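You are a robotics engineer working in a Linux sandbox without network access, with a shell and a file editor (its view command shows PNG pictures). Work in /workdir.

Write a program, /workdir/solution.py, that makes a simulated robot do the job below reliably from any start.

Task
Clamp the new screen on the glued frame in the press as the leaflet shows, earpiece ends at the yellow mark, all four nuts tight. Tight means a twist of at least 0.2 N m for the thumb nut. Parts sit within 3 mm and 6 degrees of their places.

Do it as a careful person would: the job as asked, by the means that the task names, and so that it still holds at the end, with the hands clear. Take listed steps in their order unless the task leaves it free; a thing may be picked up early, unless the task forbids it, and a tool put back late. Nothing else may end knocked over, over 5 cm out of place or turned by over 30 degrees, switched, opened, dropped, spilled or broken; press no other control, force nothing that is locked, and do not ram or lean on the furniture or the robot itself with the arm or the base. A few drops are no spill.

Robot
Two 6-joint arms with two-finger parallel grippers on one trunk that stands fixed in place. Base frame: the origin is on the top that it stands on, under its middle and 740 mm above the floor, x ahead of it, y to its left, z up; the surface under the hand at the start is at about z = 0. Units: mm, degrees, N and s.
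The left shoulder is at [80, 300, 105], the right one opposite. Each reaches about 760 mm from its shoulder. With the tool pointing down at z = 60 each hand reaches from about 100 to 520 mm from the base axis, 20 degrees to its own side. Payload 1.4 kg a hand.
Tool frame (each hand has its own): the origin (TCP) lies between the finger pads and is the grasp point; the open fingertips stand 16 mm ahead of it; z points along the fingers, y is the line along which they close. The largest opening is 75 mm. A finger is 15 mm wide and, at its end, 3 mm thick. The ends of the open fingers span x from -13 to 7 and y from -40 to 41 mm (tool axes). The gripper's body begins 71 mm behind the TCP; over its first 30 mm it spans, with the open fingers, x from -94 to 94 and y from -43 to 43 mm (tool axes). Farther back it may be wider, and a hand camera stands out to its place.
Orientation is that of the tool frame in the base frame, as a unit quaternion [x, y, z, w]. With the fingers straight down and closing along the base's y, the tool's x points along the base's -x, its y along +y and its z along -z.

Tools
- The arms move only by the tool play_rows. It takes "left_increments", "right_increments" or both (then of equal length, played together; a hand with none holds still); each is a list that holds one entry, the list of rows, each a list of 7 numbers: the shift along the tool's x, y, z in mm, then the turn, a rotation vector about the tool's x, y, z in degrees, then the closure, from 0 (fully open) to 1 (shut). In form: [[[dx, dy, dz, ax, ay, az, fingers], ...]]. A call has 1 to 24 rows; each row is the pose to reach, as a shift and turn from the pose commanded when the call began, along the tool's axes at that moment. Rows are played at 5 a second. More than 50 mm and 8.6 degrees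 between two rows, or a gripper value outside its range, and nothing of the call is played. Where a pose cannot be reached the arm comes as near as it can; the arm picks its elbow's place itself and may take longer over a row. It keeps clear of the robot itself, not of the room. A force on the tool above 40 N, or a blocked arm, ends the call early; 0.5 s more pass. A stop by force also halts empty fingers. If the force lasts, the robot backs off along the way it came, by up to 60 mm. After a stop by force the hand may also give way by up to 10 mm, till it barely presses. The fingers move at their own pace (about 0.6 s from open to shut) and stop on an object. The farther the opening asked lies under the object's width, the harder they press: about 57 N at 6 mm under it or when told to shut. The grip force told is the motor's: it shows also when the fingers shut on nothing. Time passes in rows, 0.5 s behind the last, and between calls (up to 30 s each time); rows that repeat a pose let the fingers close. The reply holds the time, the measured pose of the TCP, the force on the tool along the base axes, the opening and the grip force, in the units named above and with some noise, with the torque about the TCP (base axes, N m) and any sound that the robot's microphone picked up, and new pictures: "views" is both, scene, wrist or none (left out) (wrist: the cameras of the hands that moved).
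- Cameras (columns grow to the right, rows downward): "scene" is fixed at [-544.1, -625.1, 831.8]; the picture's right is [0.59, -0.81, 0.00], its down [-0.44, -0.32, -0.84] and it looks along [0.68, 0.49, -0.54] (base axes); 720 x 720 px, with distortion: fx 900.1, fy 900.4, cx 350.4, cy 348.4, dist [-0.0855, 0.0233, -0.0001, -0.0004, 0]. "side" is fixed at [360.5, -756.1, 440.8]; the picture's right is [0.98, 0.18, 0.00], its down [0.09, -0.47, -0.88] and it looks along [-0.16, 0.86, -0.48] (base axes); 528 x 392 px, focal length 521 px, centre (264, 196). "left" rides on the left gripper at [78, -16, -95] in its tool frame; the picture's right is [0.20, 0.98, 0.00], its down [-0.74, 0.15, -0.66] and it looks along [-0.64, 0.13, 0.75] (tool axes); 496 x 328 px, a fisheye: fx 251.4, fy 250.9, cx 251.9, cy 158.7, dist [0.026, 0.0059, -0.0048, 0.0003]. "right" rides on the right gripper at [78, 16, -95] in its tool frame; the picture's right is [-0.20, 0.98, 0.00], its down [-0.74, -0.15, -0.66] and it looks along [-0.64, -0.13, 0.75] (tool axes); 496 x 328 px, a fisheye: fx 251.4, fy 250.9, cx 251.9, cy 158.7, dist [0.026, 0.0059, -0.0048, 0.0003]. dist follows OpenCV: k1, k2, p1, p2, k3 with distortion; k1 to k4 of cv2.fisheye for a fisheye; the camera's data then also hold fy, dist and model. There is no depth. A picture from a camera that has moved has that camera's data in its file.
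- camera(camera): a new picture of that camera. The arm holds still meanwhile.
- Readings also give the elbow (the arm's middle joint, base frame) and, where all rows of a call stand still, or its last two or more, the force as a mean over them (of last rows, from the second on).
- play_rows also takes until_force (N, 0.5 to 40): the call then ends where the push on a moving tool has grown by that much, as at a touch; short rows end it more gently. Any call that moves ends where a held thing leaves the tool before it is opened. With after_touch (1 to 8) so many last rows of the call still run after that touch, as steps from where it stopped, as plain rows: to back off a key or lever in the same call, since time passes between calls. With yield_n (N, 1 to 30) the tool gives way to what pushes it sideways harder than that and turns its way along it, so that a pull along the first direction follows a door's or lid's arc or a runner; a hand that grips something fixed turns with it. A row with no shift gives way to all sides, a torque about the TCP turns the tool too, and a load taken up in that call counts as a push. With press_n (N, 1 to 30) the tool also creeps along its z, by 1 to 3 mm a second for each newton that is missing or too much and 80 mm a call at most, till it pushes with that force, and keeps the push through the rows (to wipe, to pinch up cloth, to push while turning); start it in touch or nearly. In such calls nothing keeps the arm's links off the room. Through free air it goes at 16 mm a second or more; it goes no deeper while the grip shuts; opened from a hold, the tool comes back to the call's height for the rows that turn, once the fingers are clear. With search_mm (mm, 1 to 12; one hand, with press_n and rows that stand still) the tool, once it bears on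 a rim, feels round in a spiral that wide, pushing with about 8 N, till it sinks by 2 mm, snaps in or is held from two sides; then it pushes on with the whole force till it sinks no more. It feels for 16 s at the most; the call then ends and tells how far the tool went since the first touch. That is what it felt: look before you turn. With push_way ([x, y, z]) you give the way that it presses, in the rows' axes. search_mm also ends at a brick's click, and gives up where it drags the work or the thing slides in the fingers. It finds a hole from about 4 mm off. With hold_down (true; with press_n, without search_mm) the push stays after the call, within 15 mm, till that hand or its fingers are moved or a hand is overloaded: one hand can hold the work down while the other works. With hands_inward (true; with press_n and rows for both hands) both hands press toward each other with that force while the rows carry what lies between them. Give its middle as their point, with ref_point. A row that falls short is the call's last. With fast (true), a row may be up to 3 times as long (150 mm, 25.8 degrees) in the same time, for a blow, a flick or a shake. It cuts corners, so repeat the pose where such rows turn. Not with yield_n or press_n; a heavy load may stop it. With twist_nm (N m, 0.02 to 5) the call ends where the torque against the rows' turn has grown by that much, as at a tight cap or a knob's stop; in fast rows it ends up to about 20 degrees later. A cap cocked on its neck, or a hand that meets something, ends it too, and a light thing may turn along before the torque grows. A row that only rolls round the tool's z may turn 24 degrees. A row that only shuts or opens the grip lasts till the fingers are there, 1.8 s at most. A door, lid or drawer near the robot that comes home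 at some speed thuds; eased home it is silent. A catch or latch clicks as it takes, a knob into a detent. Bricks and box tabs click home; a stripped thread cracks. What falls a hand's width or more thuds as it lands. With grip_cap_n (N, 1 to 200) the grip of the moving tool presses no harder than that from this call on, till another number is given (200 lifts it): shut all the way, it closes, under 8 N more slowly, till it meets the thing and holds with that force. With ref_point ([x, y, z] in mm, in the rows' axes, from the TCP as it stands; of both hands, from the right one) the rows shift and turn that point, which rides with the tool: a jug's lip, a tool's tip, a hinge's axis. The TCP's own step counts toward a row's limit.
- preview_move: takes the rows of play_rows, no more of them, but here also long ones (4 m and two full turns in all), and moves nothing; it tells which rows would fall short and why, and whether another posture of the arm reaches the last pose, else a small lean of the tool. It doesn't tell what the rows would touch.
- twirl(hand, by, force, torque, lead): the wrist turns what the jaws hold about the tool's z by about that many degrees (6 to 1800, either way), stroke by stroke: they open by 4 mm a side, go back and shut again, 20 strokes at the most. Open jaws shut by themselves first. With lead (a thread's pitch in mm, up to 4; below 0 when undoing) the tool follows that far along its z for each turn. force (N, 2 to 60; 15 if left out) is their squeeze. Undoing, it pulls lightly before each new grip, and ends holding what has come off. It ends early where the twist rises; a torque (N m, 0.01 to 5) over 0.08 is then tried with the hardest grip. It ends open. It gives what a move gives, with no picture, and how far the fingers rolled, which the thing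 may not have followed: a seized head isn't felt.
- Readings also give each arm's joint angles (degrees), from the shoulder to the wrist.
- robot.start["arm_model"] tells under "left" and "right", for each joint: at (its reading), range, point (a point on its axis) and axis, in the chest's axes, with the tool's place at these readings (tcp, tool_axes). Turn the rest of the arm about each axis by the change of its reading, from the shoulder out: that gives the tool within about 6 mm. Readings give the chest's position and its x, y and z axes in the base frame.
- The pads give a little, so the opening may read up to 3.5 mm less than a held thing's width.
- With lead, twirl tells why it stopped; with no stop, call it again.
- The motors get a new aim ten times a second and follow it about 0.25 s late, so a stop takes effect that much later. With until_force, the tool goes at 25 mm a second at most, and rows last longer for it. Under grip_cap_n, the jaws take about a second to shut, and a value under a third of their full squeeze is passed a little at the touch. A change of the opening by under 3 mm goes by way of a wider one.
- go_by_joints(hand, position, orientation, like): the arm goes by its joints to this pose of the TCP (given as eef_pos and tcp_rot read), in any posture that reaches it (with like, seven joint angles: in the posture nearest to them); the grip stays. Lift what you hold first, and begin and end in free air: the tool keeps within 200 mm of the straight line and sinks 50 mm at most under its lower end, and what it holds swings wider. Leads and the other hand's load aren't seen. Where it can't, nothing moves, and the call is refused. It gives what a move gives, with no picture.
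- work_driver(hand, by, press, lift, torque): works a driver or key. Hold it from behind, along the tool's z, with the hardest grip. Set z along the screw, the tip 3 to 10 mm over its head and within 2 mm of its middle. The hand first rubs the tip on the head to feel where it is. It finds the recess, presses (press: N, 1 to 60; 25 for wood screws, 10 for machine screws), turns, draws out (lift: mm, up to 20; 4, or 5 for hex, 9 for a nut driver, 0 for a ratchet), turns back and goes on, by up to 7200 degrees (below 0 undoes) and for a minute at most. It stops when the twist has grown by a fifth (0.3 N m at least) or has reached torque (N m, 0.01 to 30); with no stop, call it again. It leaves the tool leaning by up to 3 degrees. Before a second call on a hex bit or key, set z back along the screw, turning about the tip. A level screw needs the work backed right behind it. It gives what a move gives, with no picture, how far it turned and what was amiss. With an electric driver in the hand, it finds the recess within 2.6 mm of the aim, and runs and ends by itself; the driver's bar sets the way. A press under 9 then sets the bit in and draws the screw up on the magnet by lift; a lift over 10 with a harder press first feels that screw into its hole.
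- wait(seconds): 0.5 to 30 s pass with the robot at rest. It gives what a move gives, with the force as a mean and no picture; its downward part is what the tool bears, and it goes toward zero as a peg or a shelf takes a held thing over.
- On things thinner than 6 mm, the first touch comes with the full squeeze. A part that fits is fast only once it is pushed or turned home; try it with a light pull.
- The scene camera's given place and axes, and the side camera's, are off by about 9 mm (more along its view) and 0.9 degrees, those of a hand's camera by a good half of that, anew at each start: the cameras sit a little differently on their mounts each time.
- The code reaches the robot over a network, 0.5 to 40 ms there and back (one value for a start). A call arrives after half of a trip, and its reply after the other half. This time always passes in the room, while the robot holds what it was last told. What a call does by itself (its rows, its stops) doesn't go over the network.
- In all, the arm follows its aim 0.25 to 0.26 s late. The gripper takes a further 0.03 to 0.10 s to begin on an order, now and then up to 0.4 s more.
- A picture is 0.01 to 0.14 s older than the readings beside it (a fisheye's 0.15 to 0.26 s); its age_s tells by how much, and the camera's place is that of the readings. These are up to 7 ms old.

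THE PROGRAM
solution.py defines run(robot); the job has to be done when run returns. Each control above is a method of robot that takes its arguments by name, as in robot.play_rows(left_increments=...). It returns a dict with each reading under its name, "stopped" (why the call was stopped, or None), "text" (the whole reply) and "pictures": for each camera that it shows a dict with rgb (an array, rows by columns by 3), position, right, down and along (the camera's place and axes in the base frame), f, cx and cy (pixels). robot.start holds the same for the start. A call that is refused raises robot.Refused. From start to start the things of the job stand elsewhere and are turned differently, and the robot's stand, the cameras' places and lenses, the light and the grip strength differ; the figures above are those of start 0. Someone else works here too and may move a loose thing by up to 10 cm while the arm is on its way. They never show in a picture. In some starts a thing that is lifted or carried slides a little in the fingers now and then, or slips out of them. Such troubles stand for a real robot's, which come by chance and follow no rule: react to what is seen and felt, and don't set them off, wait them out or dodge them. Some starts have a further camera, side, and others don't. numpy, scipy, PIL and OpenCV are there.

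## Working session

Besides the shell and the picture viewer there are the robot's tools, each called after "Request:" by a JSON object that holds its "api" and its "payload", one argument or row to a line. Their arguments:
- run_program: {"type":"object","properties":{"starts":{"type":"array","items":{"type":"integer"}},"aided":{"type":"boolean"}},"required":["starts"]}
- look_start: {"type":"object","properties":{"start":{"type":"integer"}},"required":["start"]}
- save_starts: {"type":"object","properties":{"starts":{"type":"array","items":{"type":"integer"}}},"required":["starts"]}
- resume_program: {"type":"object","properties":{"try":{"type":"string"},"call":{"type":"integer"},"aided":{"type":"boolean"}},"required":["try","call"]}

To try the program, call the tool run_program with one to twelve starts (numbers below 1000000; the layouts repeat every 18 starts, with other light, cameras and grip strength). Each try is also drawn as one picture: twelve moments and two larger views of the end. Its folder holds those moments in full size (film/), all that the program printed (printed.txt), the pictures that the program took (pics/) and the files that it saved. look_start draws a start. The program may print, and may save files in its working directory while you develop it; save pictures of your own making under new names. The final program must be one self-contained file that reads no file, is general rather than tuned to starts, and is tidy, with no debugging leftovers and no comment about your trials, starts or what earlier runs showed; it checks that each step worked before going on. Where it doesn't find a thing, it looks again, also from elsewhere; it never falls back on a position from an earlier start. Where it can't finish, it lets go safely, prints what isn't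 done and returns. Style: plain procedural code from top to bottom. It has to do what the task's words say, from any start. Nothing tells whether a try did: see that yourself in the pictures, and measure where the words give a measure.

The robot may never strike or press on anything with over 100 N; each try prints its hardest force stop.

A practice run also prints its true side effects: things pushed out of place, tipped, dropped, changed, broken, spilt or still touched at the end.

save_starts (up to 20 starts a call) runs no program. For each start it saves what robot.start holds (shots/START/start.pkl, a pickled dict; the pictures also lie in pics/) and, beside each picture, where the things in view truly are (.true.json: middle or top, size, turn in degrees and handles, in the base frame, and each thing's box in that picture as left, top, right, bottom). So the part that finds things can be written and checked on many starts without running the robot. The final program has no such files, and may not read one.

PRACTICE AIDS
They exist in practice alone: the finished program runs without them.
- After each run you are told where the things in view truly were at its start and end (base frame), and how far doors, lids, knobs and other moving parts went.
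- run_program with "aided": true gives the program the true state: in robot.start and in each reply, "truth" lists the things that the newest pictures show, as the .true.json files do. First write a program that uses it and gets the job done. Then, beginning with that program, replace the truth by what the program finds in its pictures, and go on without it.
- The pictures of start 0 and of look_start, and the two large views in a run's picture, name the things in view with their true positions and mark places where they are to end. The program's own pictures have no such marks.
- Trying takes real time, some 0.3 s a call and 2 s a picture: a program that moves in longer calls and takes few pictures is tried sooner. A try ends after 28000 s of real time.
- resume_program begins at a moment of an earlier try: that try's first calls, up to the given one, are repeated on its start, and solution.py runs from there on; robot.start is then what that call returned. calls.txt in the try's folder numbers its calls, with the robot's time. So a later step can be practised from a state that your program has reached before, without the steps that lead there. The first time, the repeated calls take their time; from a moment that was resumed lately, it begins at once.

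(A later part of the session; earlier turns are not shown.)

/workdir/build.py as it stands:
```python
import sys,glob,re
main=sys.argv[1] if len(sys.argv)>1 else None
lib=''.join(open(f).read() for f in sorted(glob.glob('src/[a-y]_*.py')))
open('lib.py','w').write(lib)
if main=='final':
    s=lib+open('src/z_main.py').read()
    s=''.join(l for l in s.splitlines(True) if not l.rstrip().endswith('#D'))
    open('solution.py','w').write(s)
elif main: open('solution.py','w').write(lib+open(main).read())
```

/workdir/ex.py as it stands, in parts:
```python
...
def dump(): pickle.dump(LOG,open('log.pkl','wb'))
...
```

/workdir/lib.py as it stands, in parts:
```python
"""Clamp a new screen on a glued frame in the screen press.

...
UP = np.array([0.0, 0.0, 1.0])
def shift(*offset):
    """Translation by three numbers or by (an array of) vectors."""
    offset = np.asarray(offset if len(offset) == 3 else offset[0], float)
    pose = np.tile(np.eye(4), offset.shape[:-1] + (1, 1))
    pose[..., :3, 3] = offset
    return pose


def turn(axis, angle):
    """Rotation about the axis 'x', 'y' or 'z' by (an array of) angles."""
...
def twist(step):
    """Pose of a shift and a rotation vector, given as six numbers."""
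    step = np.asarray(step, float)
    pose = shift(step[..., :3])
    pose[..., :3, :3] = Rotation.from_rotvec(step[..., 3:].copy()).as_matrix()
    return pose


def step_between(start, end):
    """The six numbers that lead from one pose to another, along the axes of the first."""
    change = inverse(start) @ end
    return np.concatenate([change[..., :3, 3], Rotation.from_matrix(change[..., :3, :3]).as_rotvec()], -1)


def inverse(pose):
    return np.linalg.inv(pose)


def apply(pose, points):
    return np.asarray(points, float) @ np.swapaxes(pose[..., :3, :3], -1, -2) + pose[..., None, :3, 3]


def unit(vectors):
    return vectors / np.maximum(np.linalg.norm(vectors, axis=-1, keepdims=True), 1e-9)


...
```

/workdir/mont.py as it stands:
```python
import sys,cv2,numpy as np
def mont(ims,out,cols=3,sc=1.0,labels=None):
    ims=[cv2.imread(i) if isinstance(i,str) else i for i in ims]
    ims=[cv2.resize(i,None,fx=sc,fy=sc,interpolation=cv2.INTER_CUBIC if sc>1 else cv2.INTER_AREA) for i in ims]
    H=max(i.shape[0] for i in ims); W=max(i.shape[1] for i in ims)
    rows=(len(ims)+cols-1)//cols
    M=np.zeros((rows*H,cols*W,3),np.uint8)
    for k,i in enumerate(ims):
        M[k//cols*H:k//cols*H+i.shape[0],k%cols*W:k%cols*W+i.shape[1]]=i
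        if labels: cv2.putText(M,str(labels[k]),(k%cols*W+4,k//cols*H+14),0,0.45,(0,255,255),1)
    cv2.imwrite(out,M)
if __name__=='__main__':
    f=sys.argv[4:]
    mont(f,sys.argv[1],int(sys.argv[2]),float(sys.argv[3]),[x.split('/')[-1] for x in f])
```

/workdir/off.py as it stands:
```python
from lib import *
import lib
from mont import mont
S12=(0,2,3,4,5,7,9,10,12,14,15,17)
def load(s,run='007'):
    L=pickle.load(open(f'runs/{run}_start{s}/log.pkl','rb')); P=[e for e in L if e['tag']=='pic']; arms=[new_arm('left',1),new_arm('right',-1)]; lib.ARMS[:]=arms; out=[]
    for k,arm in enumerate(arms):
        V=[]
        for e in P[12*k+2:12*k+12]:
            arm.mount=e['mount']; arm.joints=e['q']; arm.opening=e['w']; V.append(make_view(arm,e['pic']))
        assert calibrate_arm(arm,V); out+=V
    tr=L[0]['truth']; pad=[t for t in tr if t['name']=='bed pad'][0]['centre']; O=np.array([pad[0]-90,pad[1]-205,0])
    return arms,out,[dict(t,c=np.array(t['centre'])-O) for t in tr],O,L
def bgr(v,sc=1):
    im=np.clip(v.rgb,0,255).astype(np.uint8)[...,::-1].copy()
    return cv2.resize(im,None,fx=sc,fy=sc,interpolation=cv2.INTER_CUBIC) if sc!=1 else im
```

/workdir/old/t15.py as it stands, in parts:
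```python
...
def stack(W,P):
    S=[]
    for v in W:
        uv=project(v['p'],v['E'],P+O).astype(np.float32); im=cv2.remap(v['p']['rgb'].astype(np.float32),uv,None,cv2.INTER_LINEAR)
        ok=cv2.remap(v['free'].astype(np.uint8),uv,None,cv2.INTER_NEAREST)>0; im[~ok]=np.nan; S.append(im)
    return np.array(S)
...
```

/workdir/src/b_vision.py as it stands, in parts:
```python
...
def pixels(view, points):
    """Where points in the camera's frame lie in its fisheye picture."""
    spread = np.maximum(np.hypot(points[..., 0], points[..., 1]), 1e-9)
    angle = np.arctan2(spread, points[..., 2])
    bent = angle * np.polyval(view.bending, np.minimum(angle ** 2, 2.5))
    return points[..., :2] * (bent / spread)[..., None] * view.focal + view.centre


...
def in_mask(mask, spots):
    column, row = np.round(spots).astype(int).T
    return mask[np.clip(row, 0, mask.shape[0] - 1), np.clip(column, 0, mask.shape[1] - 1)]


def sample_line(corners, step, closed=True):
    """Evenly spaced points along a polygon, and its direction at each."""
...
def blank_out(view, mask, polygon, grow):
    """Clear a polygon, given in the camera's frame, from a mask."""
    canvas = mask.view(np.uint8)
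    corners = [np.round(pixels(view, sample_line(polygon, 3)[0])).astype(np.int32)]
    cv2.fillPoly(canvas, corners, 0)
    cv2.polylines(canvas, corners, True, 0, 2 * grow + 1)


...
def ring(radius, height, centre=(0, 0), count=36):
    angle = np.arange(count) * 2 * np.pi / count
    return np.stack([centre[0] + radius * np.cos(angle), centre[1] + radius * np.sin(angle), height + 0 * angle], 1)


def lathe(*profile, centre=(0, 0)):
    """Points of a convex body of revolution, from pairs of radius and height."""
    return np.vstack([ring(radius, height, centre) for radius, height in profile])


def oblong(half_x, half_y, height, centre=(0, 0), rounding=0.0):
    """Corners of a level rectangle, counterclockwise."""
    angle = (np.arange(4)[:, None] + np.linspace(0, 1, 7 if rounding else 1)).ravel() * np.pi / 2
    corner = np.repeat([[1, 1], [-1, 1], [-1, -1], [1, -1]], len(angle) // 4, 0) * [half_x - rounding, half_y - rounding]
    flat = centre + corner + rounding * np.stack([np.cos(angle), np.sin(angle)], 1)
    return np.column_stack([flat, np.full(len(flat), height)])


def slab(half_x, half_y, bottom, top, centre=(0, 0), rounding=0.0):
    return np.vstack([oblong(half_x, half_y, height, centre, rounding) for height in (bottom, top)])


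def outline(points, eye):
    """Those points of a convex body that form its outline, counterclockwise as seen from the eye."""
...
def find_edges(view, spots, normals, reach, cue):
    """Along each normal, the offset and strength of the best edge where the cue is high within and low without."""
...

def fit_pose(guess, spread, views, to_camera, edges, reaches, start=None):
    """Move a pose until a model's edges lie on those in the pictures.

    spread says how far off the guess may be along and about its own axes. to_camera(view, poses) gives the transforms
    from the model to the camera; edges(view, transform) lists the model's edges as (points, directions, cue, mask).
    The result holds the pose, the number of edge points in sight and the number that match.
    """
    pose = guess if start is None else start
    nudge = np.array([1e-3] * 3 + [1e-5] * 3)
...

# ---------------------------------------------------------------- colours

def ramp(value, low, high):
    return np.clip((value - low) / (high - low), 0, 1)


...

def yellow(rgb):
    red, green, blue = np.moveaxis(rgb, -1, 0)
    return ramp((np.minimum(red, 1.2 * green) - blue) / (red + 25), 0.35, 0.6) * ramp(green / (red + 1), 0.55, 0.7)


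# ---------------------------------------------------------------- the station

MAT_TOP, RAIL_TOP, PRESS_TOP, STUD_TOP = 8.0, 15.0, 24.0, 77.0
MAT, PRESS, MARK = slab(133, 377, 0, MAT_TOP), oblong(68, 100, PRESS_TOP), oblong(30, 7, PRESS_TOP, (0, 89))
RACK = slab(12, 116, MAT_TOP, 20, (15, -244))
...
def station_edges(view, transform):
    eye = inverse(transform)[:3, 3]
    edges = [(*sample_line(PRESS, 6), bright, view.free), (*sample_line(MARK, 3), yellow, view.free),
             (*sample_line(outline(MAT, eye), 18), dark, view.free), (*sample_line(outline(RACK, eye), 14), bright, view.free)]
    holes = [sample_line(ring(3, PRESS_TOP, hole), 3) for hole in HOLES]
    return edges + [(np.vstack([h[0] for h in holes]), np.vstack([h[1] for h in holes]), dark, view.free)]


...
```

View /workdir/v/a.png

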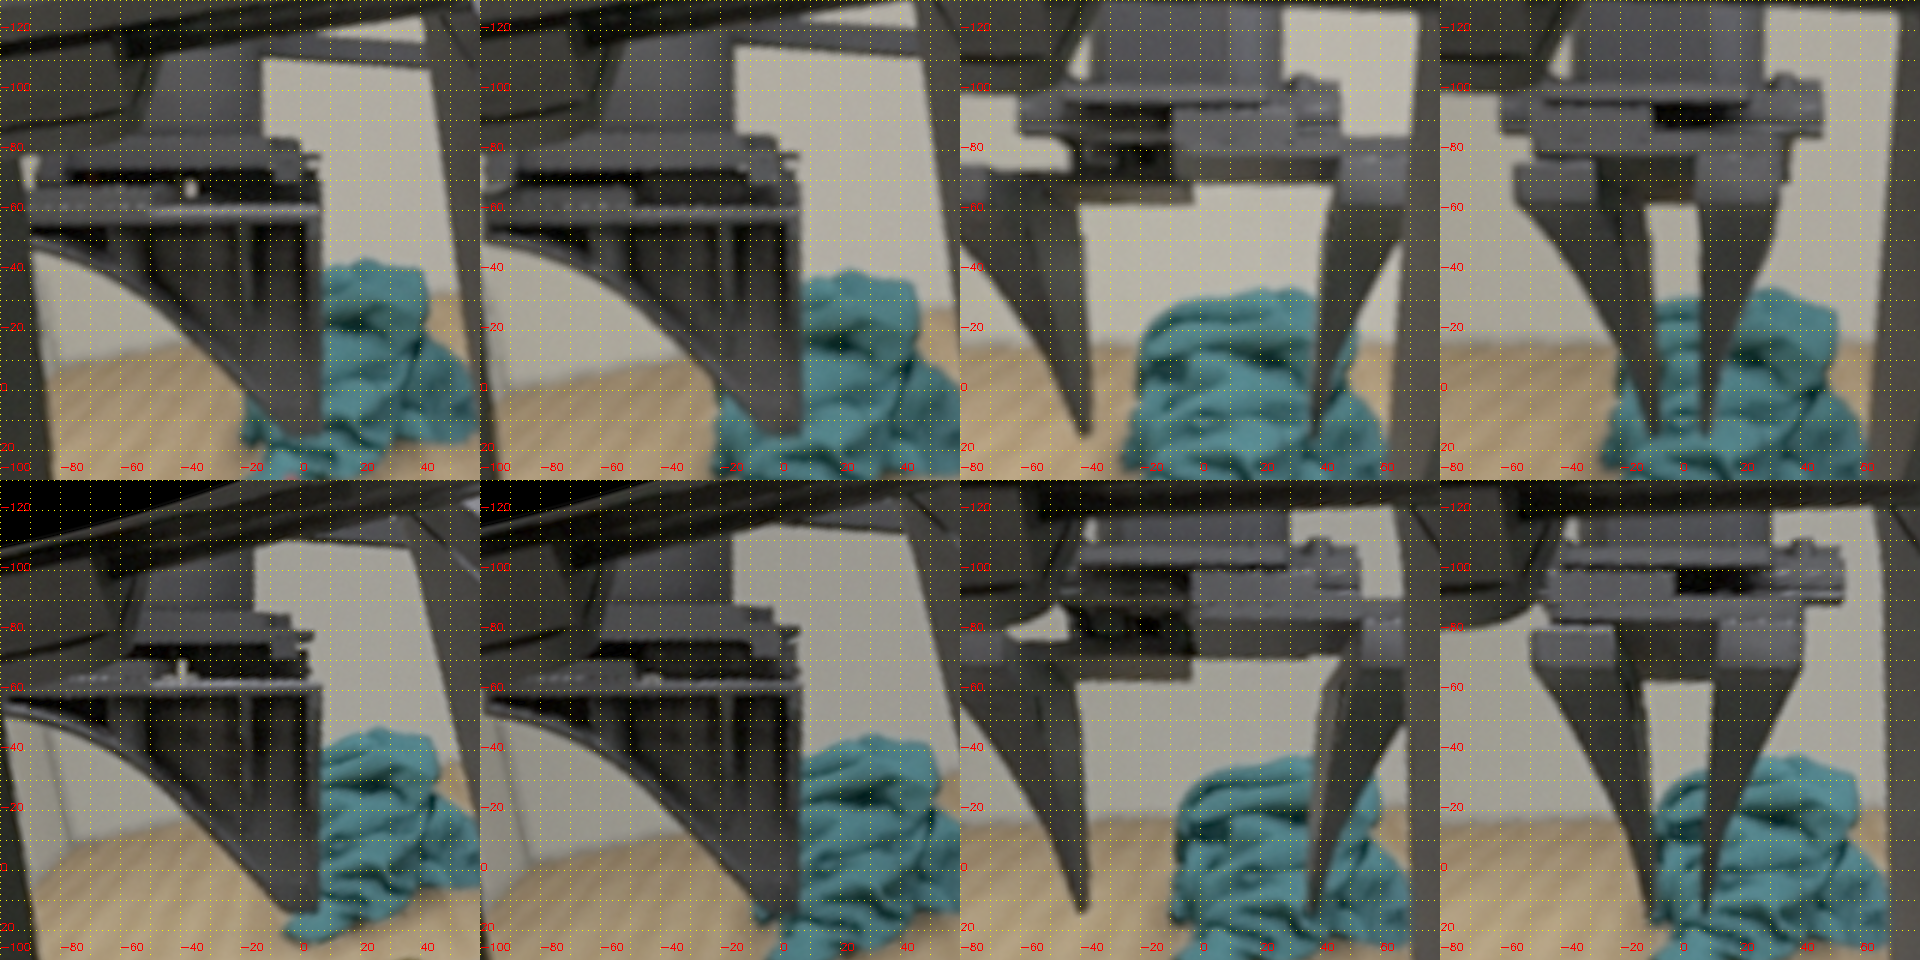

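```bash
cd /workdir
python3 - <<'E'
import re
s=open('/workdir/src/b_vision.py').read()
a=s.index('def fit_pose'); b=s.index('# ---------------------------------------------------------------- colours')
s=s[:a]+'''def fit_pose(guess, spread, views, to_camera, edges, reaches, slack=0.05):
    """Move a pose until a model's edges lie on those in the pictures.

    spread says how far off the guess may be along and about its own axes, slack by how many pixels each picture.
    to_camera(view, poses) gives the transforms from the model to the camera; edges(view, transform) lists the model's
    edges as (points, directions, cue, mask). The result holds the pose and how many of the points in sight match.
    """
    pose = guess
    nudge = np.array([1e-3] * 3 + [1e-5] * 3)
    nudges = twist(np.vstack([0 * nudge, np.diag(nudge)]))
    # Unknowns: the step of the pose, how far outward all edges seem to lie, and the shift of each picture.
    firmness = np.diag(np.concatenate([spread, [0.25], [slack] * 2 * len(views)]) ** -2.0)
    step = np.zeros(len(firmness))
    for reach in reaches:
        slopes, gaps, sighted = [np.zeros((0, len(step)))], [np.zeros(0)], 0
        for view, column in zip(views, range(7, len(step), 2)):
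            transforms, moved = to_camera(view, pose @ nudges), step[column:column + 2]
            for points, directions, cue, mask in edges(view, transforms[0]):
                spots = pixels(view, apply(transforms, points))
                normals = unit(pixels(view, apply(transforms[0], points + 0.2 * directions)) - spots[0])[:, ::-1] * [-1, 1]
                shown = in_mask(mask, spots[0])
                if not shown.any():
                    continue
                spots, normals = spots[:, shown] + moved, normals[shown]
                gap, strength = find_edges(view, spots[0], normals, reach, cue)
                found = (strength > 4) & in_mask(mask, spots[0] + gap[:, None] * normals)
                slope = np.zeros((len(gap), len(step)))
                slope[:, :6] = ((spots[1:] - spots[0]) * normals).sum(2).T / nudge
                slope[:, 6], slope[:, column:column + 2] = 1, normals
                slopes.append(slope[found])
                gaps.append((gap + normals @ moved)[found])
                sighted += len(gap)
        slope, gap = np.vstack(slopes), np.concatenate(gaps)
        drift, step[:6] = np.append(step_between(guess, pose), 0 * step[6:]), 0
        for _ in range(6):
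            weight = 2 / (1 + ((slope @ step - gap) / max(reach / 5, 0.5)) ** 2) / max(1, reach / 3) ** 2
            step = np.linalg.solve(slope.T * weight @ slope + firmness, slope.T * weight @ gap - firmness @ drift)
        pose = pose @ twist(step[:6])
    misses = slope @ step - gap
    matched = int(np.sum(np.abs(misses) < 0.9))
    return Record(pose=pose, sighted=sighted, matched=matched, share=matched / max(sighted, 12), bias=step[6],
                  score=np.exp(-2 * misses ** 2).sum() / max(sighted, 12))


'''+s[b:]
a=s.index('def yellow'); b=s.index('# ---------------------------------------------------------------- the station')
s=s[:a]+'''def shares(rgb):
    """The three colours as shares of the strongest one, and that one's strength."""
    strength = rgb.max(-1)
    return (*np.moveaxis(rgb, -1, 0) / (strength + 4), strength)


def yellow(rgb):
    red, green, blue, _ = shares(rgb)
    return ramp(np.minimum(red, 1.2 * green) - blue, 0.33, 0.58) * ramp(green, 0.55, 0.7)


def crimson(rgb):
    red, green, blue, strength = shares(rgb)
    return ramp(red - green, 0.15, 0.5) * ramp(blue / (green + 0.05), 0.4, 0.6) * ramp(strength, 15, 35)


def orange(rgb):
    red, green, blue, strength = shares(rgb)
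    return ramp(red - green, 0.2, 0.38) * ramp(-blue / (green + 0.05), -0.7, -0.45) * ramp(strength, 15, 35)


def brassy(rgb):
    red, green, blue, strength = shares(rgb)
    matt = ramp(1 - blue / (green + 0.02), 0.33, 0.55) * ramp(green, 0.55, 0.68) * ramp(red, 0.6, 0.75)
    gleaming = ramp(green - blue, 0.1, 0.25) * ramp(green, 0.88, 0.94) * ramp(red, 0.8, 0.9) * ramp(strength, 130, 170)
    return np.maximum(matt * ramp(strength, 15, 30), gleaming)


def azure(rgb):
    red, _, blue, strength = shares(rgb)
    return ramp(blue - red, 0.2, 0.48) * ramp(rgb[..., 2] / (rgb[..., 1] + 4), 1.1, 1.35) * ramp(strength, 15, 35)


def grassy(rgb):
    red, green, blue, strength = shares(rgb)
    return ramp(green - np.maximum(red, blue), 0.16, 0.3) * ramp(strength, 15, 35)


def white(rgb):
    return ramp(rgb.min(-1), 75, 140) * ramp(rgb[..., 2] / (rgb.max(-1) + 1), 0.68, 0.86)


def black(rgb):
    return ramp(-rgb.max(-1), -65, -40)


'''+s[b:]
open('/workdir/src/b_vision.py','w').write(s)
E
cat > src/d_parts.py <<'E'


# ---------------------------------------------------------------- the parts
# A part's frame lies in the middle of its coloured body, z up, y along its length toward the earpiece end.
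# bodies: convex pieces with their colour; marks: (colour, patch, weight) as seen from above; foot: the height of the
# frame over what the part stands on; width: what the fingers hold; bores: holes as (radius, centre).

def round_kind(name, cue, bodies, half, foot, radius, bore=None):
    marks = [(cue, ring(radius, half), 1), (cue, np.vstack([ring(radius + 10, half), ring(radius + 4, half)[::-1]]), -1)]
    return Record(name=name, cue=cue, bodies=bodies, marks=marks, half=half, foot=foot, width=2 * radius, length=2 * radius,
                  round=True, two_ended=True, bores=[(bore, (0, 0))] if bore else [])


def long_kind(name, cue, width, length, height, rounding, marks=None, bores=()):
    def rim(outer, inner):
        return np.vstack([oblong(width / 2 + outer, length / 2 + outer, height / 2), oblong(width / 2 + outer, length / 2 + outer, height / 2)[:1],
                          oblong(width / 2 + inner, length / 2 + inner, height / 2)[[0, 3, 2, 1, 0]]])

    own = [(cue, rim(0, -4), 0.5)] + marks if marks else [(cue, oblong(width / 2, length / 2, height / 2), 1)]
    return Record(name=name, cue=cue, bodies=[(slab(width / 2, length / 2, -height / 2, height / 2, (0, 0), rounding), cue)],
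                  marks=own + [(cue, rim(13, 5), -1)], half=height / 2, foot=height / 2, width=width, length=length,
                  round=False, two_ended=not marks, bores=bores)


PEG = round_kind('stop peg', crimson, [(lathe((6, -12), (6, 5), (3, 12)), crimson), (lathe((2.7, -22), (2.7, -12)), None)], 12, 22, 6)
PAD = long_kind('bed pad', grassy, 58, 124, 6, 8)
FRAME = long_kind('glued frame', white, 58, 124, 7, 8, [(orange, oblong(7, 7, 3, (0, -48)), 0.6), (white, oblong(16, 26, 3), -1)])
SCREEN = long_kind('new screen', white, 58, 124, 4, 8, [(white, oblong(24, 6, 2, (0, 54)), 0.3), (black, oblong(22, 45, 2, (0, -4)), 0.3),
                                                        (white, oblong(22, 45, 2, (0, -4)), -0.5), (orange, oblong(7, 50, 2), -2)])
PLATE = long_kind('pressure plate', orange, 58, 124, 12, 8)
BAR = long_kind('clamp bar', azure, 18, 128, 10, 1, bores=[(3.5, (0, 52)), (3.5, (0, -52))])
SPACER = round_kind('spacer', white, [(lathe((8, -4.5), (8, 4.5)), white)], 4.5, 4.5, 8, 3.5)
NUT = round_kind('thumb nut', brassy, [(lathe((14, -7), (14, 7)), brassy)], 7, 7, 14, 3)
KINDS = [PEG, PAD, FRAME, SCREEN, PLATE, BAR, SPACER, NUT]

# What is known of the table: the leaflet's pose, the loose parts and those in the press, as records of kind and pose.
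TABLE = Record(leaflet=shift(152, 0, 0) @ turn('y', np.radians(30)), loose=[], placed=[])
LEAFLET = np.array([[0, -210, 0], [0, -210, 297], [0, 210, 297], [0, 210, 0.0]])
MAP_CORNER, MAP_SIZE = np.array([-540, -800]), (960, 1500)


def solid(kind, pose):
    return apply(pose, np.vstack([points for points, _ in kind.bodies]))


def raise_map(heights, points, top=None):
    """Enter a convex body in a map of heights with cells of 1 mm."""
    hull = cv2.convexHull(np.round((points[:, :2] - MAP_CORNER)[:, ::-1] * 16).astype(np.int32))
    column, row, width, height = cv2.boundingRect(np.clip(hull // 16, 0, np.flip(MAP_SIZE) - 2))
    window = heights[row:row + height + 1, column:column + width + 1]
    layer = np.zeros_like(window)
    cv2.fillConvexPoly(layer, hull - [16 * column, 16 * row], float(points[:, 2].max() if top is None else top), shift=4)
    np.maximum(window, layer, out=window)


def height_at(heights, points):
    cell = np.clip(np.round(points[..., :2] - MAP_CORNER).astype(int), 0, np.array(MAP_SIZE) - 1)
    return heights[cell[..., 0], cell[..., 1]]


def floor_map():
    """Heights of all that a part can lie on."""
    heights = np.zeros(MAP_SIZE, np.float32)
    for body in [MAT, PRESS, RACK, oblong(125, 4, RAIL_TOP, (0, 170)), oblong(125, 4, RAIL_TOP, (0, 240))]:
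        raise_map(heights, body)
    for part in TABLE.placed:
        raise_map(heights, solid(part.kind, part.pose))
    return heights


def part_edges(kind, masks=None):
    """The edge model of a part for fit_pose."""
    def edges(view, transform):
        eye, mask = inverse(transform)[:3, 3], view.free if masks is None else masks
        step = np.linalg.norm(eye) / view.focal[0] * (1.5 if kind.round else 3)
        found = [(*sample_line(outline(kind.bodies[0][0], eye), step), kind.cue, mask)]
        face = np.sign(eye[2])
        if abs(eye[2]) > 0.3 * np.linalg.norm(eye) and step < (1.3 if kind.round else 2.6):
            found += [(*sample_line(ring(radius, face * kind.half, centre)[::int(face)], 1.2), dark, mask)
                      for radius, centre in kind.bores]
        return found
    return edges


def colour_match(kind, pose, views):
    """The share of a part's outline, drawn in a little, that has the part's colour."""
    values = [np.zeros(0)]
    for view in views:
        transform = inverse(view.camera) @ pose
        points, _ = sample_line(outline(kind.bodies[0][0], inverse(transform)[:3, 3]), 2)
        spots = pixels(view, apply(transform, points - 2 * unit(points)))
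        column, row = np.round(spots[in_mask(view.free, spots)]).astype(int).T
        values.append(kind.cue(view.rgb[row, column]))
    return float(np.concatenate(values).sum() / max(12, sum(map(len, values))))


def views_of(point, views, most):
    """The nearest views that show this point."""
    seen = []
    for view in views:
        local = apply(inverse(view.camera), point + np.vstack([np.eye(3), -np.eye(3)]) * 6)
        seen.append((np.linalg.norm(local[0]) / (in_mask(view.free, pixels(view, local)).mean() + 1e-6), len(seen)))
    return [views[k] for distance, k in sorted(seen)[:most] if distance < min(600, 1.7 * min(seen)[0])]


def resting_poses(kind, place, heading, floor):
    """Ways in which a part may lie at a place, as (pose, spread for the fit, head start in the score)."""
    near = place + np.array([[0, 0], [5, 0], [-5, 0], [0, 5], [0, -5]])
    levels = set(height_at(floor, near).tolist())
    if not kind.round:
        under = apply(shift(*place, 0) @ turn('z', heading), sample_line(oblong(kind.width / 2 - 3, kind.length / 2 - 3, 0), 2)[0])
        levels = {float(np.percentile(height_at(floor, under), share)) for share in (50, 98)}
    ways = [(shift(*place, level + kind.foot) @ turn('z', heading), [8, 8, 1.2, 0.01, 0.01, 0.15], 0.06) for level in levels]
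    if not kind.round:
        return ways + [(shift(*place, np.mean(list(levels)) + kind.foot + 2) @ turn('z', heading), [8, 8, 4, 0.1, 0.3, 0.15], 0)]
    for level in levels:
        for angle in np.arange(8) * np.pi / 4:
            lying = shift(*place, level + kind.width / 2) @ turn('z', angle)
            if kind is PEG or angle < 3:
                ways.append((lying @ turn('y', np.pi / 2), [1.5, 8, 8, 0.5, 0.1 if kind is PEG else 0.03, 0.1], 0))
            if kind is not PEG and level == max(levels):
                ways.append((shift(*place, level + kind.half - 2) @ turn('z', angle) @ turn('y', 0.5), [5, 5, 5, 0.3, 0.3, 0.1], -0.03))
    return ways


def fit_part(kind, pose, spread, views, reaches):
    fit = fit_pose(pose, spread, views, lambda view, poses: inverse(view.camera) @ poses, part_edges(kind), reaches,
                   0.8 if len(views) > 1 else 0.05)
    fit.kind, fit.colour = kind, colour_match(kind, fit.pose, views)
    return fit


def best_fit(kind, place, heading, views, floor):
    """The part as it lies at about this place, or None."""
    views = views_of(np.append(place, height_at(floor, place) + kind.foot), views, 3)
    fits = []
    for pose, spread, bonus in resting_poses(kind, place, heading, floor) if views else []:
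        fit = fit_part(kind, pose, spread, views, (7, 5, 3, 2))
        fit.merit = fit.score + 0.3 * fit.colour + bonus
        fits.append(fit)
    return max(fits, key=lambda fit: fit.merit, default=None)


def top_view(views, cues, lift, floor, grid):
    """How strongly each colour shows, over all views, at a given height above each cell of a grid."""
    points = np.dstack([grid, height_at(floor, grid) + lift]).astype(np.float32)
    totals, weights = {cue: np.zeros(grid.shape[:2], np.float32) for cue in cues}, 1e-3
    for view in views:
        local = points @ view.camera[:3, :3] - view.camera[:3, 3] @ view.camera[:3, :3]
        spots = pixels(view, local).astype(np.float32)
        mask = view.free.copy()
        blank_out(view, mask, apply(inverse(view.camera) @ TABLE.leaflet, LEAFLET), 2)
        weight = cv2.remap(mask.astype(np.float32), spots, None, cv2.INTER_NEAREST) * ramp(-np.linalg.norm(local, axis=2), -600, -200) ** 2
        for cue in cues:
            totals[cue] += weight * cv2.remap(cue(view.rgb).astype(np.float32), spots, None, cv2.INTER_LINEAR)
        weights = weights + weight
    return {cue: (total / weights).astype(np.float32) for cue, total in totals.items()}


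def likely_places(kind, colours, grid, cell):
    """Places and headings where the top view looks like this kind of part, the best first."""
    headings = np.radians(np.arange(0, 1 if kind.round else 180 if kind.two_ended else 360, 6))
    half = int((kind.length / 2 + 24) / cell)
    scores = []
    for heading in headings:
        stencils = {}
        for cue, patch, weight in kind.marks:
            stencil = np.zeros((2 * half + 1, 2 * half + 1), np.float32)
            cv2.fillPoly(stencil, [np.round((apply(turn('z', heading), patch)[:, 1::-1] / cell + half) * 16).astype(np.int32)], 1, shift=4)
            stencils[cue] = stencils.get(cue, 0) + stencil * weight / stencil.sum()
        scores.append(sum(cv2.filter2D(colours[cue], -1, stencil, borderType=cv2.BORDER_CONSTANT) for cue, stencil in stencils.items()))
    best, chosen, places = np.max(scores, 0), np.argmax(scores, 0), []
    while best.max() > 0.25 and len(places) < 12:
        spot = np.unravel_index(np.argmax(best), best.shape)
        places.append((grid[spot], headings[chosen[spot]], float(best[spot])))
        across = apply(turn('z', -places[-1][1]), np.dstack([grid - grid[spot], 0 * best]))
        best[(np.abs(across[..., 0]) < 0.9 * kind.width + 2) & (np.abs(across[..., 1]) < 0.9 * kind.length + 2)] = 0
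    return places


def find_parts(views, kinds, centre=(-50, -30), extent=(380, 620)):
    """All loose parts of these kinds that the views show within a window of the table."""
    cell, floor, found = 2.5, floor_map(), []
    grid = np.stack(np.meshgrid(*[np.arange(c - e, c + e, cell) for c, e in zip(centre, extent)], indexing='ij'), -1)
    colours = top_view(views, {mark[0] for kind in kinds if kind is not PEG for mark in kind.marks}, 10, floor, grid)
    if PEG in kinds:
        colours.update(top_view(views, [crimson], 17, floor, grid))
    for kind in kinds:
        for place, heading, likeness in likely_places(kind, colours, grid, cell):
            fit = best_fit(kind, place, heading, views, floor)
            if fit:
                fit.likeness = likeness
                found.append(fit)
    return found


def find_leaflet(views):
    def edges(view, transform):
        return [(*sample_line(LEAFLET[::-1], 12), white, view.free)]

    fit = fit_pose(TABLE.leaflet, [10, 15, 6, 0.02, 0.05, 0.05], views, lambda view, poses: inverse(view.camera) @ poses,
                   edges, (14, 10, 6, 4, 3), 1.0)
    TABLE.leaflet = fit.pose
    return fit
E
python3 build.py; cat > t29.py <<'E'
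from off import *
import sys
D=pickle.load(open('v/survey.pkl','rb')); L0=TABLE.leaflet
for s,(arms,V,tr,O) in D.items():
    TABLE.leaflet=L0; f=find_leaflet(V); print(s,f.matched,f.sighted,step_between(L0,f.pose)*[1,1,1,57,57,57])
s=0; arms,V,tr,O=D[s]; TABLE.leaflet=L0; find_leaflet(V); ims=[]
for k in(7,8,17,18):
    v=V[k]; im=bgr(v)
    for u in pixels(v,apply(inverse(v.camera)@TABLE.leaflet,sample_line(LEAFLET,10)[0])): cv2.circle(im,(int(u[0]),int(u[1])),1,(0,0,255),-1)
    ims.append(im)
mont(ims,'v/a.png',4,1)
E
python3 t29.py
```

```text
0 81 423 [ 9.26 -2.25 17.07  0.83  2.09 -4.28]
2 84 433 [ 8.9  -1.74 18.76  0.63  4.23 -1.17]
3 95 449 [11.07  6.65 17.39  0.26  1.28 -3.58]
4 131 418 [16.89 31.08 15.42  0.37  1.22 -5.62]
5 126 473 [25.2   2.07 18.6  -0.31 -0.47 -5.63]
7 92 476 [ 7.78  1.73 16.18  0.49  1.5  -3.35]
9 78 454 [ 6.92  2.66 15.69  0.32  2.09 -3.45]
10 84 451 [10.33  4.49 18.32 -0.09  1.13 -0.85]
12 85 433 [ 9.23  4.91 16.    0.52  1.25 -3.83]
14 96 483 [ 5.75 -3.4  14.65  0.12  1.47 -2.75]
15 134 420 [15.08 16.32 11.97 -0.95 -0.83 -4.58]
17 93 472 [ 4.78 -8.07 15.98  2.23  5.68  3.55]
```

View /workdir/v/a.png

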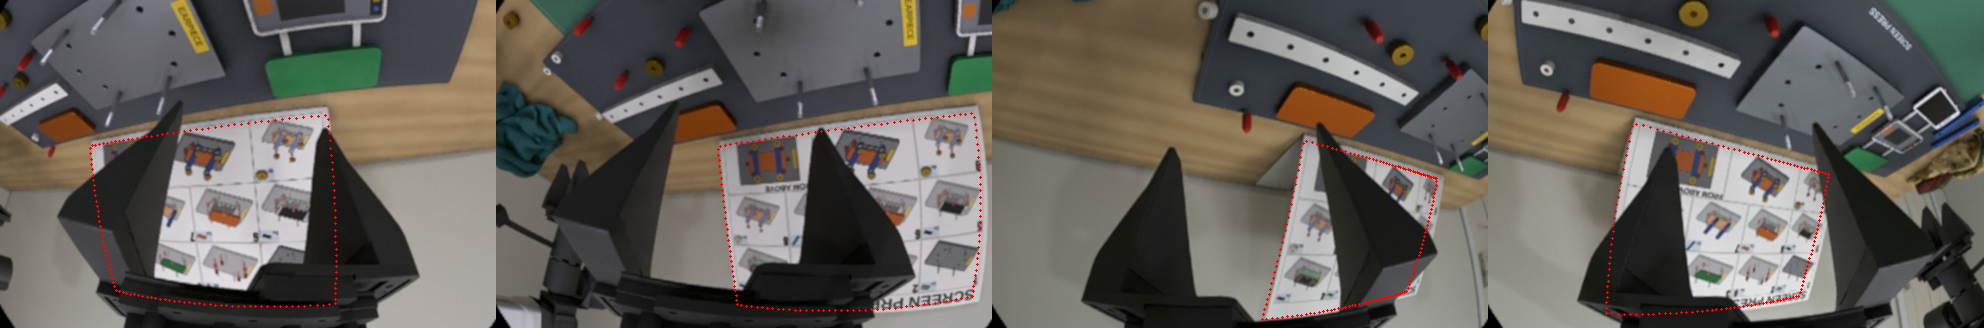

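```bash
cd /workdir && python3 - <<'E'
s=open('/workdir/src/d_parts.py').read()
s=s.replace("LEAFLET = np.array([[0, -210, 0], [0, -210, 297], [0, 210, 297], [0, 210, 0.0]])","LEAFLET = np.array([[0, 210, 320], [0, 210, 0], [0, -210, 0], [0, -210, 320.0]])")
s=s.replace("sample_line(LEAFLET[::-1], 12), white","sample_line(LEAFLET, 12, closed=False), white").replace("[10, 15, 6, 0.02, 0.05, 0.05]","[10, 15, 3, 0.02, 0.05, 0.05]")
open('/workdir/src/d_parts.py','w').write(s)
E
python3 build.py; python3 t29.py; cat > t30.py <<'E'
from off import *
import sys
D=pickle.load(open('v/survey.pkl','rb')); L0=TABLE.leaflet; R={}
for s,(arms,V,tr,O) in D.items():
    TABLE.leaflet=L0; find_leaflet(V); t0=time.time(); F=find_parts(V,KINDS); R[s]=[(f.kind.name,f.pose,f.likeness,f.score,f.colour,f.sighted) for f in F]
    if s==0: print(time.time()-t0)
pickle.dump(R,open('v/found.pkl','wb'))
E
python3 t30.py; cat > t31.py <<'E'
from off import *
D=pickle.load(open('v/survey.pkl','rb')); R=pickle.load(open('v/found.pkl','rb')); N=dict(zip([k.name for k in KINDS],(6,1,1,1,1,2,4,4)))
for k in KINDS:
    good=[];bad=[];err=[]
    for s in D:
        tr=[t for t in D[s][2] if t['name'].endswith(k.name)]; used=set()
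        for n,T,l,sc,col,cnt in R[s]:
            if n!=k.name: continue
            c=apply(T,[[0,0,-5 if k is PEG else 0]])[0]; d=[np.linalg.norm(c[:2]-t['c'][:2]) for t in tr]; tilt=np.degrees(np.arccos(abs(T[2,2])))
            if d and min(d)<12:
                j=int(np.argmin(d)); used.add(j); t=tr[j]; good.append((l,sc,col)); err.append(c-t['c'])
                if abs(tilt-min(t['tilt'],180-t['tilt']))>6 or min(d)>4: print('   off',s,n,t['c'],(c-t['c']).round(1),round(tilt),t['tilt'],np.round([l,sc,col],2))
            else: bad.append((s,c[:2].round().astype(int).tolist(),round(tilt),*np.round([l,sc,col],2).tolist()))
        for j,t in enumerate(tr):
            if j not in used: print('   MISSED',s,t['name'],t['c'])
    print(k.name,len(good),'min',np.min(good,0),'med',np.median(good,0),'err',np.mean(err,0),np.std(err,0)); bad.sort(key=lambda b:-sum(b[3:])); print('    others',len(bad),bad[:5] if k is not NUT else bad[-14:])
E
python3 t31.py
```

```text
0 388 418 [ 2.05 -2.06  6.78  0.83  0.04 -1.41]
2 416 422 [ 1.45  6.6   6.59 -0.47 -0.09  0.79]
3 415 442 [ 4.44 15.75  7.53  0.37 -0.01 -0.52]
4 397 423 [ 1.71 -1.08  5.96  0.8   0.24 -1.17]
5 450 484 [  5.85 -31.16   8.77  -0.1    0.24   0.15]
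7 448 479 [-1.63  0.57  4.95  0.01 -0.18  0.08]
9 420 426 [-2.56 -0.18  4.82 -0.02  0.02 -0.2 ]
10 431 467 [ 5.36 14.89  8.65 -0.24 -0.03 -0.05]
12 401 427 [-1.17  0.4   4.5   0.   -0.06  0.03]
14 462 472 [-2.23  0.17  4.78 -0.03  0.2  -0.09]
15 424 441 [ -0.39 -15.43   4.41  -0.26  -0.18  -0.08]
17 460 475 [-1.5  -0.59  4.72 -0.07  0.13 -0.26]
10.083272457122803
   off 9 stop peg [-180. -397.   17.] [0.3 4.8 1.8] 0 0 [0.56 0.94 0.72]
   off 10 stop peg [ 132. -157.   25.] [ 4.1 -0.6 -5.2] 0 0 [0.69 0.93 0.78]
   off 14 stop peg [-142. -368.   17.] [-3.1  3.3  1. ] 0 0 [0.62 0.93 0.78]
   MISSED 15 stop peg [  15. -436.   17.]
   MISSED 15 stop peg [  14. -378.   25.]
stop peg 73 min [0.41 0.73 0.5 ] med [0.7  0.91 0.88] err [-0.49  0.78  0.2 ] [1.23 1.29 0.88]
    others 71 [(15, [9, -424], 0, 0.56, 0.98, 0.84), (3, [-75, 600], 89, 0.74, 0.55, 0.92), (15, [-74, 601], 87, 0.71, 0.52, 0.84), (9, [-103, 594], 89, 0.72, 0.61, 0.72), (5, [-100, 592], 87, 0.62, 0.54, 0.79)]
bed pad 12 min [0.89 0.73 0.72] med [0.91 0.85 0.8 ] err [ 0.92 -0.08 -0.88] [0.89 0.53 1.63]
    others 0 []
   MISSED 3 glued frame [  0. 205.  19.]
   MISSED 4 glued frame [  0. 205.  19.]
   MISSED 9 glued frame [  0. 205.  19.]
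   MISSED 14 glued frame [  0. 205.  19.]
   MISSED 15 glued frame [  0. 205.  19.]
   MISSED 17 glued frame [  0. 205.  19.]
glued frame 6 min [0.27 0.77 0.86] med [0.32 0.86 0.94] err [ 0.14  0.22 -0.31] [0.39 0.57 0.48]
    others 94 [(2, [-90, 206], 1, 0.26, 0.87, 0.99), (12, [-90, 206], 1, 0.25, 0.88, 0.99), (9, [-89, 205], 1, 0.27, 0.89, 0.94), (5, [-89, 205], 0, 0.28, 0.91, 0.9), (0, [-91, 205], 1, 0.32, 0.79, 0.94)]
new screen 12 min [0.34 0.84 0.75] med [0.68 0.9  0.97] err [-0.65  0.11  0.31] [1.1  0.76 0.67]
    others 80 [(17, [0, 203], 0, 0.26, 0.89, 0.89), (4, [-3, 204], 0, 0.26, 0.87, 0.73), (10, [297, 179], 0, 0.33, 0.09, 0.9), (0, [63, -307], 0, 0.35, 0.16, 0.36), (15, [64, -158], 0, 0.33, 0.21, 0.33)]
pressure plate 12 min [0.84 0.67 0.61] med [0.93 0.79 0.71] err [ 0.11  0.72 -1.07] [1.03 0.65 1.56]
    others 0 []
   off 0 clamp bar [-83. 356.  13.] [-0.   1.1 -0.4] 16 0 [0.94 0.93 0.9 ]
   off 2 clamp bar [  0. 355.  13.] [-0.9  1.7 -0.3] 15 0 [0.91 0.87 0.91]
   off 2 clamp bar [-212.  -45.    5.] [-1.2 -0.1  0.9] 11 0 [0.9  0.93 0.73]
   off 3 clamp bar [  0. 305.  13.] [-1.3  1.3 -1.7] 14 0 [0.87 0.92 0.95]
   off 5 clamp bar [-145.  317.   12.] [-0.4  0.8 -0.4] 15 6 [0.86 0.84 0.7 ]
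   off 7 clamp bar [-196.  213.    5.] [-2.  -0.4  0.8] 23 0 [0.89 0.79 0.81]
   off 9 clamp bar [  0. 305.  13.] [0.8 0.2 0.3] 9 0 [0.91 0.92 0.97]
   off 12 clamp bar [  0. 305.  13.] [-0.5  1.3  0.3] 10 0 [0.88 0.89 0.97]
   off 14 clamp bar [-31. 297.  13.] [-0.3 -0.3 -1. ] 13 0 [0.86 0.9  0.79]
   off 15 clamp bar [  0. 305.  13.] [-2.1  2.8  0.1] 13 0 [0.87 0.92 0.95]
clamp bar 24 min [0.8  0.79 0.57] med [0.89 0.92 0.82] err [-0.92  0.32 -0.52] [1.19 1.21 0.78]
    others 6 [(3, [4, 329], 0, 0.27, 0.1, 0.5), (4, [2, 327], 0, 0.27, 0.09, 0.51), (15, [2, 332], 0, 0.26, 0.09, 0.52), (17, [-5, 326], 0, 0.26, 0.09, 0.49), (12, [0, 331], 0, 0.26, 0.06, 0.51)]
   off 0 spacer [-121. -331.   13.] [-0.9  3.   4.6] 30 0 [0.68 0.88 0.92]
   off 0 spacer [-117. -389.    5.] [-1.8  4.4  2.2] 20 0 [0.66 0.84 0.89]
   off 0 spacer [   8. -388.    8.] [-2.   3.2  2.6] 36 43 [0.54 0.93 0.52]
   off 2 spacer [ 220. -246.    5.] [ 2.7  1.4 -1.1] 41 0 [0.74 0.79 0.84]
   off 2 spacer [-124. -322.   13.] [0.1 2.2 4.3] 29 0 [0.68 0.83 0.85]
   off 2 spacer [-166. -186.    5.] [ 0.3  0.2 -2.7] 17 0 [0.65 0.91 0.95]
   off 2 spacer [-145. -146.    7.] [-0.1  0.8  0.6] 78 90 [0.53 0.8  0.78]
   off 3 spacer [112. -62.  13.] [ 1.  -0.6  1.1] 40 0 [0.72 0.75 0.9 ]
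   off 3 spacer [-105. -246.   13.] [0.6 0.3 0.9] 17 0 [0.66 0.88 0.94]
   off 3 spacer [ 200. -294.    5.] [ 1.5 -0.2  0.7] 31 0 [0.63 0.67 0.73]
   off 4 spacer [ -13. -121.   13.] [-0.2  0.2  3.4] 29 0 [0.69 0.85 0.98]
   off 4 spacer [ -82. -322.   13.] [0.2 1.4 0.9] 16 0 [0.68 0.92 0.99]
   off 4 spacer [-144. -370.    5.] [-0.1  1.6  2.1] 28 0 [0.65 0.88 0.82]
   off 4 spacer [-147. -297.    7.] [-1.4  2.  -0.4] 70 90 [0.5  0.69 0.68]
   off 5 spacer [-176. -169.    5.] [-0.6  0.5 -4.1] 20 0 [0.68 0.92 1.  ]
   off 5 spacer [-237. -257.    5.] [-2.3 -0.9 -5.6] 29 0 [0.65 0.9  0.93]
   off 5 spacer [-171. -419.    5.] [-2.6  2.8  1.9] 24 0 [0.64 0.94 0.94]
   off 5 spacer [-165. -369.    5.] [-1.7  2.5  2.5] 28 0 [0.63 0.88 0.83]
   off 7 spacer [-179.   63.    5.] [-2.4 -0.2 -1.9] 21 0 [0.71 0.93 1.  ]
   off 9 spacer [ 111. -312.   13.] [-0.2  1.9  3. ] 36 0 [0.74 0.76 0.86]
   off 9 spacer [-201. -154.    5.] [-0.3  0.   0.6] 38 0 [0.64 0.86 0.75]
   off 9 spacer [-193.  -94.    5.] [-0.9  0.5  2.9] 38 0 [0.62 0.89 0.84]
   off 9 spacer [ 140. -408.    5.] [-3.2  4.7  3.8] 38 0 [0.57 0.74 0.52]
   off 10 spacer [ -78. -179.   13.] [-0.2 -0.   1.7] 34 0 [0.66 0.86 0.99]
   off 10 spacer [ -97. -273.   13.] [-1.5  0.3 -0.3] 14 0 [0.64 0.94 0.97]
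   off 10 spacer [  78. -437.    5.] [ 2.8 -2.9 -5. ] 37 0 [0.58 0.76 0.77]
   off 12 spacer [-106.  -65.   13.] [-0.3  0.   3.1] 31 0 [0.66 0.87 1.  ]
   off 12 spacer [-185. -423.    5.] [-1.7  4.   3.9] 27 0 [0.56 0.92 0.83]
   off 12 spacer [-264. -314.    5.] [-2.6 -2.6 -4.3] 35 0 [0.52 0.85 0.55]
   off 14 spacer [-184.   12.    5.] [-0.9  0.2  2.4] 40 0 [0.69 0.88 0.84]
   off 14 spacer [ -54. -214.   13.] [-0.7 -0.1 -0.5] 18 0 [0.67 0.93 1.  ]
   off 14 spacer [  71. -434.    5.] [-4.4  3.8  0.6] 22 0 [0.58 0.88 0.93]
   off 14 spacer [ -15. -313.   13.] [-1.6  2.7  5.1] 37 0 [0.57 0.84 0.69]
   off 15 spacer [ -40. -126.   13.] [0.5 0.2 3.5] 31 0 [0.72 0.79 0.99]
   off 15 spacer [  70. -123.   13.] [-0.2  0.3  3.1] 36 0 [0.69 0.7  0.81]
   off 15 spacer [-195. -200.    5.] [-0.1 -0.2 -0.2] 30 0 [0.67 0.87 0.83]
   off 15 spacer [-185. -296.    5.] [ 0.  -0.4 -0.7] 32 0 [0.52 0.6  0.71]
   off 17 spacer [118.  55.  13.] [ 0.  -0.4  2.6] 35 0 [0.72 0.65 0.85]
   off 17 spacer [-93. -67.  13.] [-0.8 -0.5  0.3] 14 0 [0.71 0.94 1.  ]
   off 17 spacer [ 186. -425.    5.] [ 5.6 -5.  -7.1] 33 0 [0.61 0.7  0.69]
spacer 47 min [0.5  0.6  0.52] med [0.65 0.85 0.84] err [-0.56  0.82  0.63] [1.63 1.85 2.68]
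    others 97 [(17, [-179, -183], 39, 0.67, 0.89, 0.95), (7, [-112, 259], 46, 0.67, 0.62, 1.0), (2, [-72, 261], 25, 0.69, 0.54, 1.0), (14, [-72, 257], 0, 0.68, 0.54, 1.0), (2, [-111, 261], 36, 0.68, 0.5, 1.0)]
   off 17 thumb nut [-215.  -66.    7.] [-5.9 -0.9 -6.6] 36 0 [0.76 0.71 0.58]
thumb nut 1 min [0.76 0.71 0.58] med [0.76 0.71 0.58] err [-5.9  -0.85 -6.64] [0. 0. 0.]
    others 122 [(15, [95, 547], 34, 0.29, 0.46, 0.3), (17, [46, 511], 89, 0.26, 0.28, 0.5), (0, [8, 87], 85, 0.29, 0.35, 0.39), (12, [58, 497], 90, 0.28, 0.3, 0.45), (0, [-123, 571], 45, 0.29, 0.4, 0.31), (9, [-123, 573], 46, 0.26, 0.43, 0.3), (12, [-127, 575], 40, 0.32, 0.45, 0.21), (15, [-16, 82], 37, 0.29, 0.26, 0.43), (5, [64, 479], 40, 0.26, 0.4, 0.28), (2, [15, 87], 83, 0.31, 0.35, 0.27), (2, [-125, 571], 45, 0.28, 0.52, 0.12), (0, [53, 494], 39, 0.26, 0.37, 0.26), (14, [49, 479], 56, 0.27, 0.32, 0.3), (5, [-125, 572], 43, 0.28, 0.41, 0.14)]
```

```bash
cd /workdir && cat > t32.py <<'E'
from off import *
D=pickle.load(open('v/survey.pkl','rb')); R={}
names=['press+x','press+y','press-x','press-y']
for s,(arms,V,tr,O) in D.items():
    for v in V:
        if v.fit.matched<190: continue
        # pose from plate, mark, holes and flats only
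        def edges(view,tf):
            E=station_edges(view,tf); return [E[0],E[1],E[4]]
        f=fit_pose(v.fit.pose,np.repeat([3,.01],3),[v],lambda v,p:inverse(p@v.arm.mount),edges,(3,2,2)); C=inverse(f.pose@v.arm.mount); eye=inverse(C)[:3,3]
        R.setdefault('bias',[]).append((f.bias,0))
        for name,poly,cue in(('mat',outline(MAT,eye),dark),('rack',outline(RACK,eye),bright),('press',PRESS,bright),('mark',MARK,yellow)):
            X,Dr=sample_line(poly,5); u=pixels(v,apply(C,X)); n=unit(pixels(v,apply(C,X+.2*Dr))-u)[:,::-1]*[-1,1]; out=np.cross(Dr,UP)
            g,st=find_edges(v,u,n,4,cue); k=((pixels(v,apply(C,X+out))-u)*n).sum(1); ok=in_mask(v.free,u)&(st>8)&(k>.55)
            for o,gg,kk,x in zip(out[ok],g[ok],k[ok],X[ok]):
                if abs(o).max()>.99: R.setdefault((name,int(round(o[0])),int(round(o[1])),int(x[2])),[]).append((gg/kk,kk))
for k in sorted(R,key=str):
    a=np.array(R[k]); print(k,len(a),np.percentile(a[:,0],[25,50,75]).round(2),a[:,1].mean().round(2))
E
python3 t32.py
```

```text
('mark', -1, 0, 24) 89 [-0.23 -0.02  0.12] 0.71
('mark', 0, -1, 24) 218 [0.02 0.1  0.19] 0.87
('mark', 0, 1, 24) 225 [-0.02  0.06  0.18] 0.89
('mark', 1, 0, 24) 88 [0.24 0.35 0.49] 0.73
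('mat', -1, 0, 0) 103 [1.25 1.58 1.86] 0.65
('mat', -1, 0, 8) 69 [1.83 2.23 2.52] 0.82
('mat', 0, -1, 0) 20 [3.53 4.07 4.36] 0.87
('mat', 0, -1, 8) 152 [1.83 2.46 3.14] 0.71
('mat', 0, 1, 8) 136 [3.   3.32 3.87] 0.64
('mat', 1, 0, 8) 579 [1.39 1.63 1.92] 0.62
('press', -1, 0, 24) 1197 [-0.02  0.05  0.12] 0.83
('press', 0, -1, 24) 739 [0.05 0.12 0.18] 0.81
('press', 0, 1, 24) 433 [-0.05  0.13  0.26] 0.86
('press', 1, 0, 24) 1063 [0.01 0.1  0.23] 0.65
('rack', -1, 0, 8) 628 [-4.62 -3.72  0.55] 0.76
('rack', 0, -1, 20) 16 [1.17 1.47 2.27] 0.89
('rack', 0, -1, 8) 8 [0.73 1.25 1.35] 1.06
('rack', 0, 1, 20) 102 [-0.27 -0.01  0.14] 0.86
('rack', 0, 1, 8) 5 [-3.24 -3.12 -3.03] 0.85
('rack', 1, 0, 20) 752 [0.76 0.91 1.06] 0.77
bias 45 [0.06 0.08 0.11] 0.0
```

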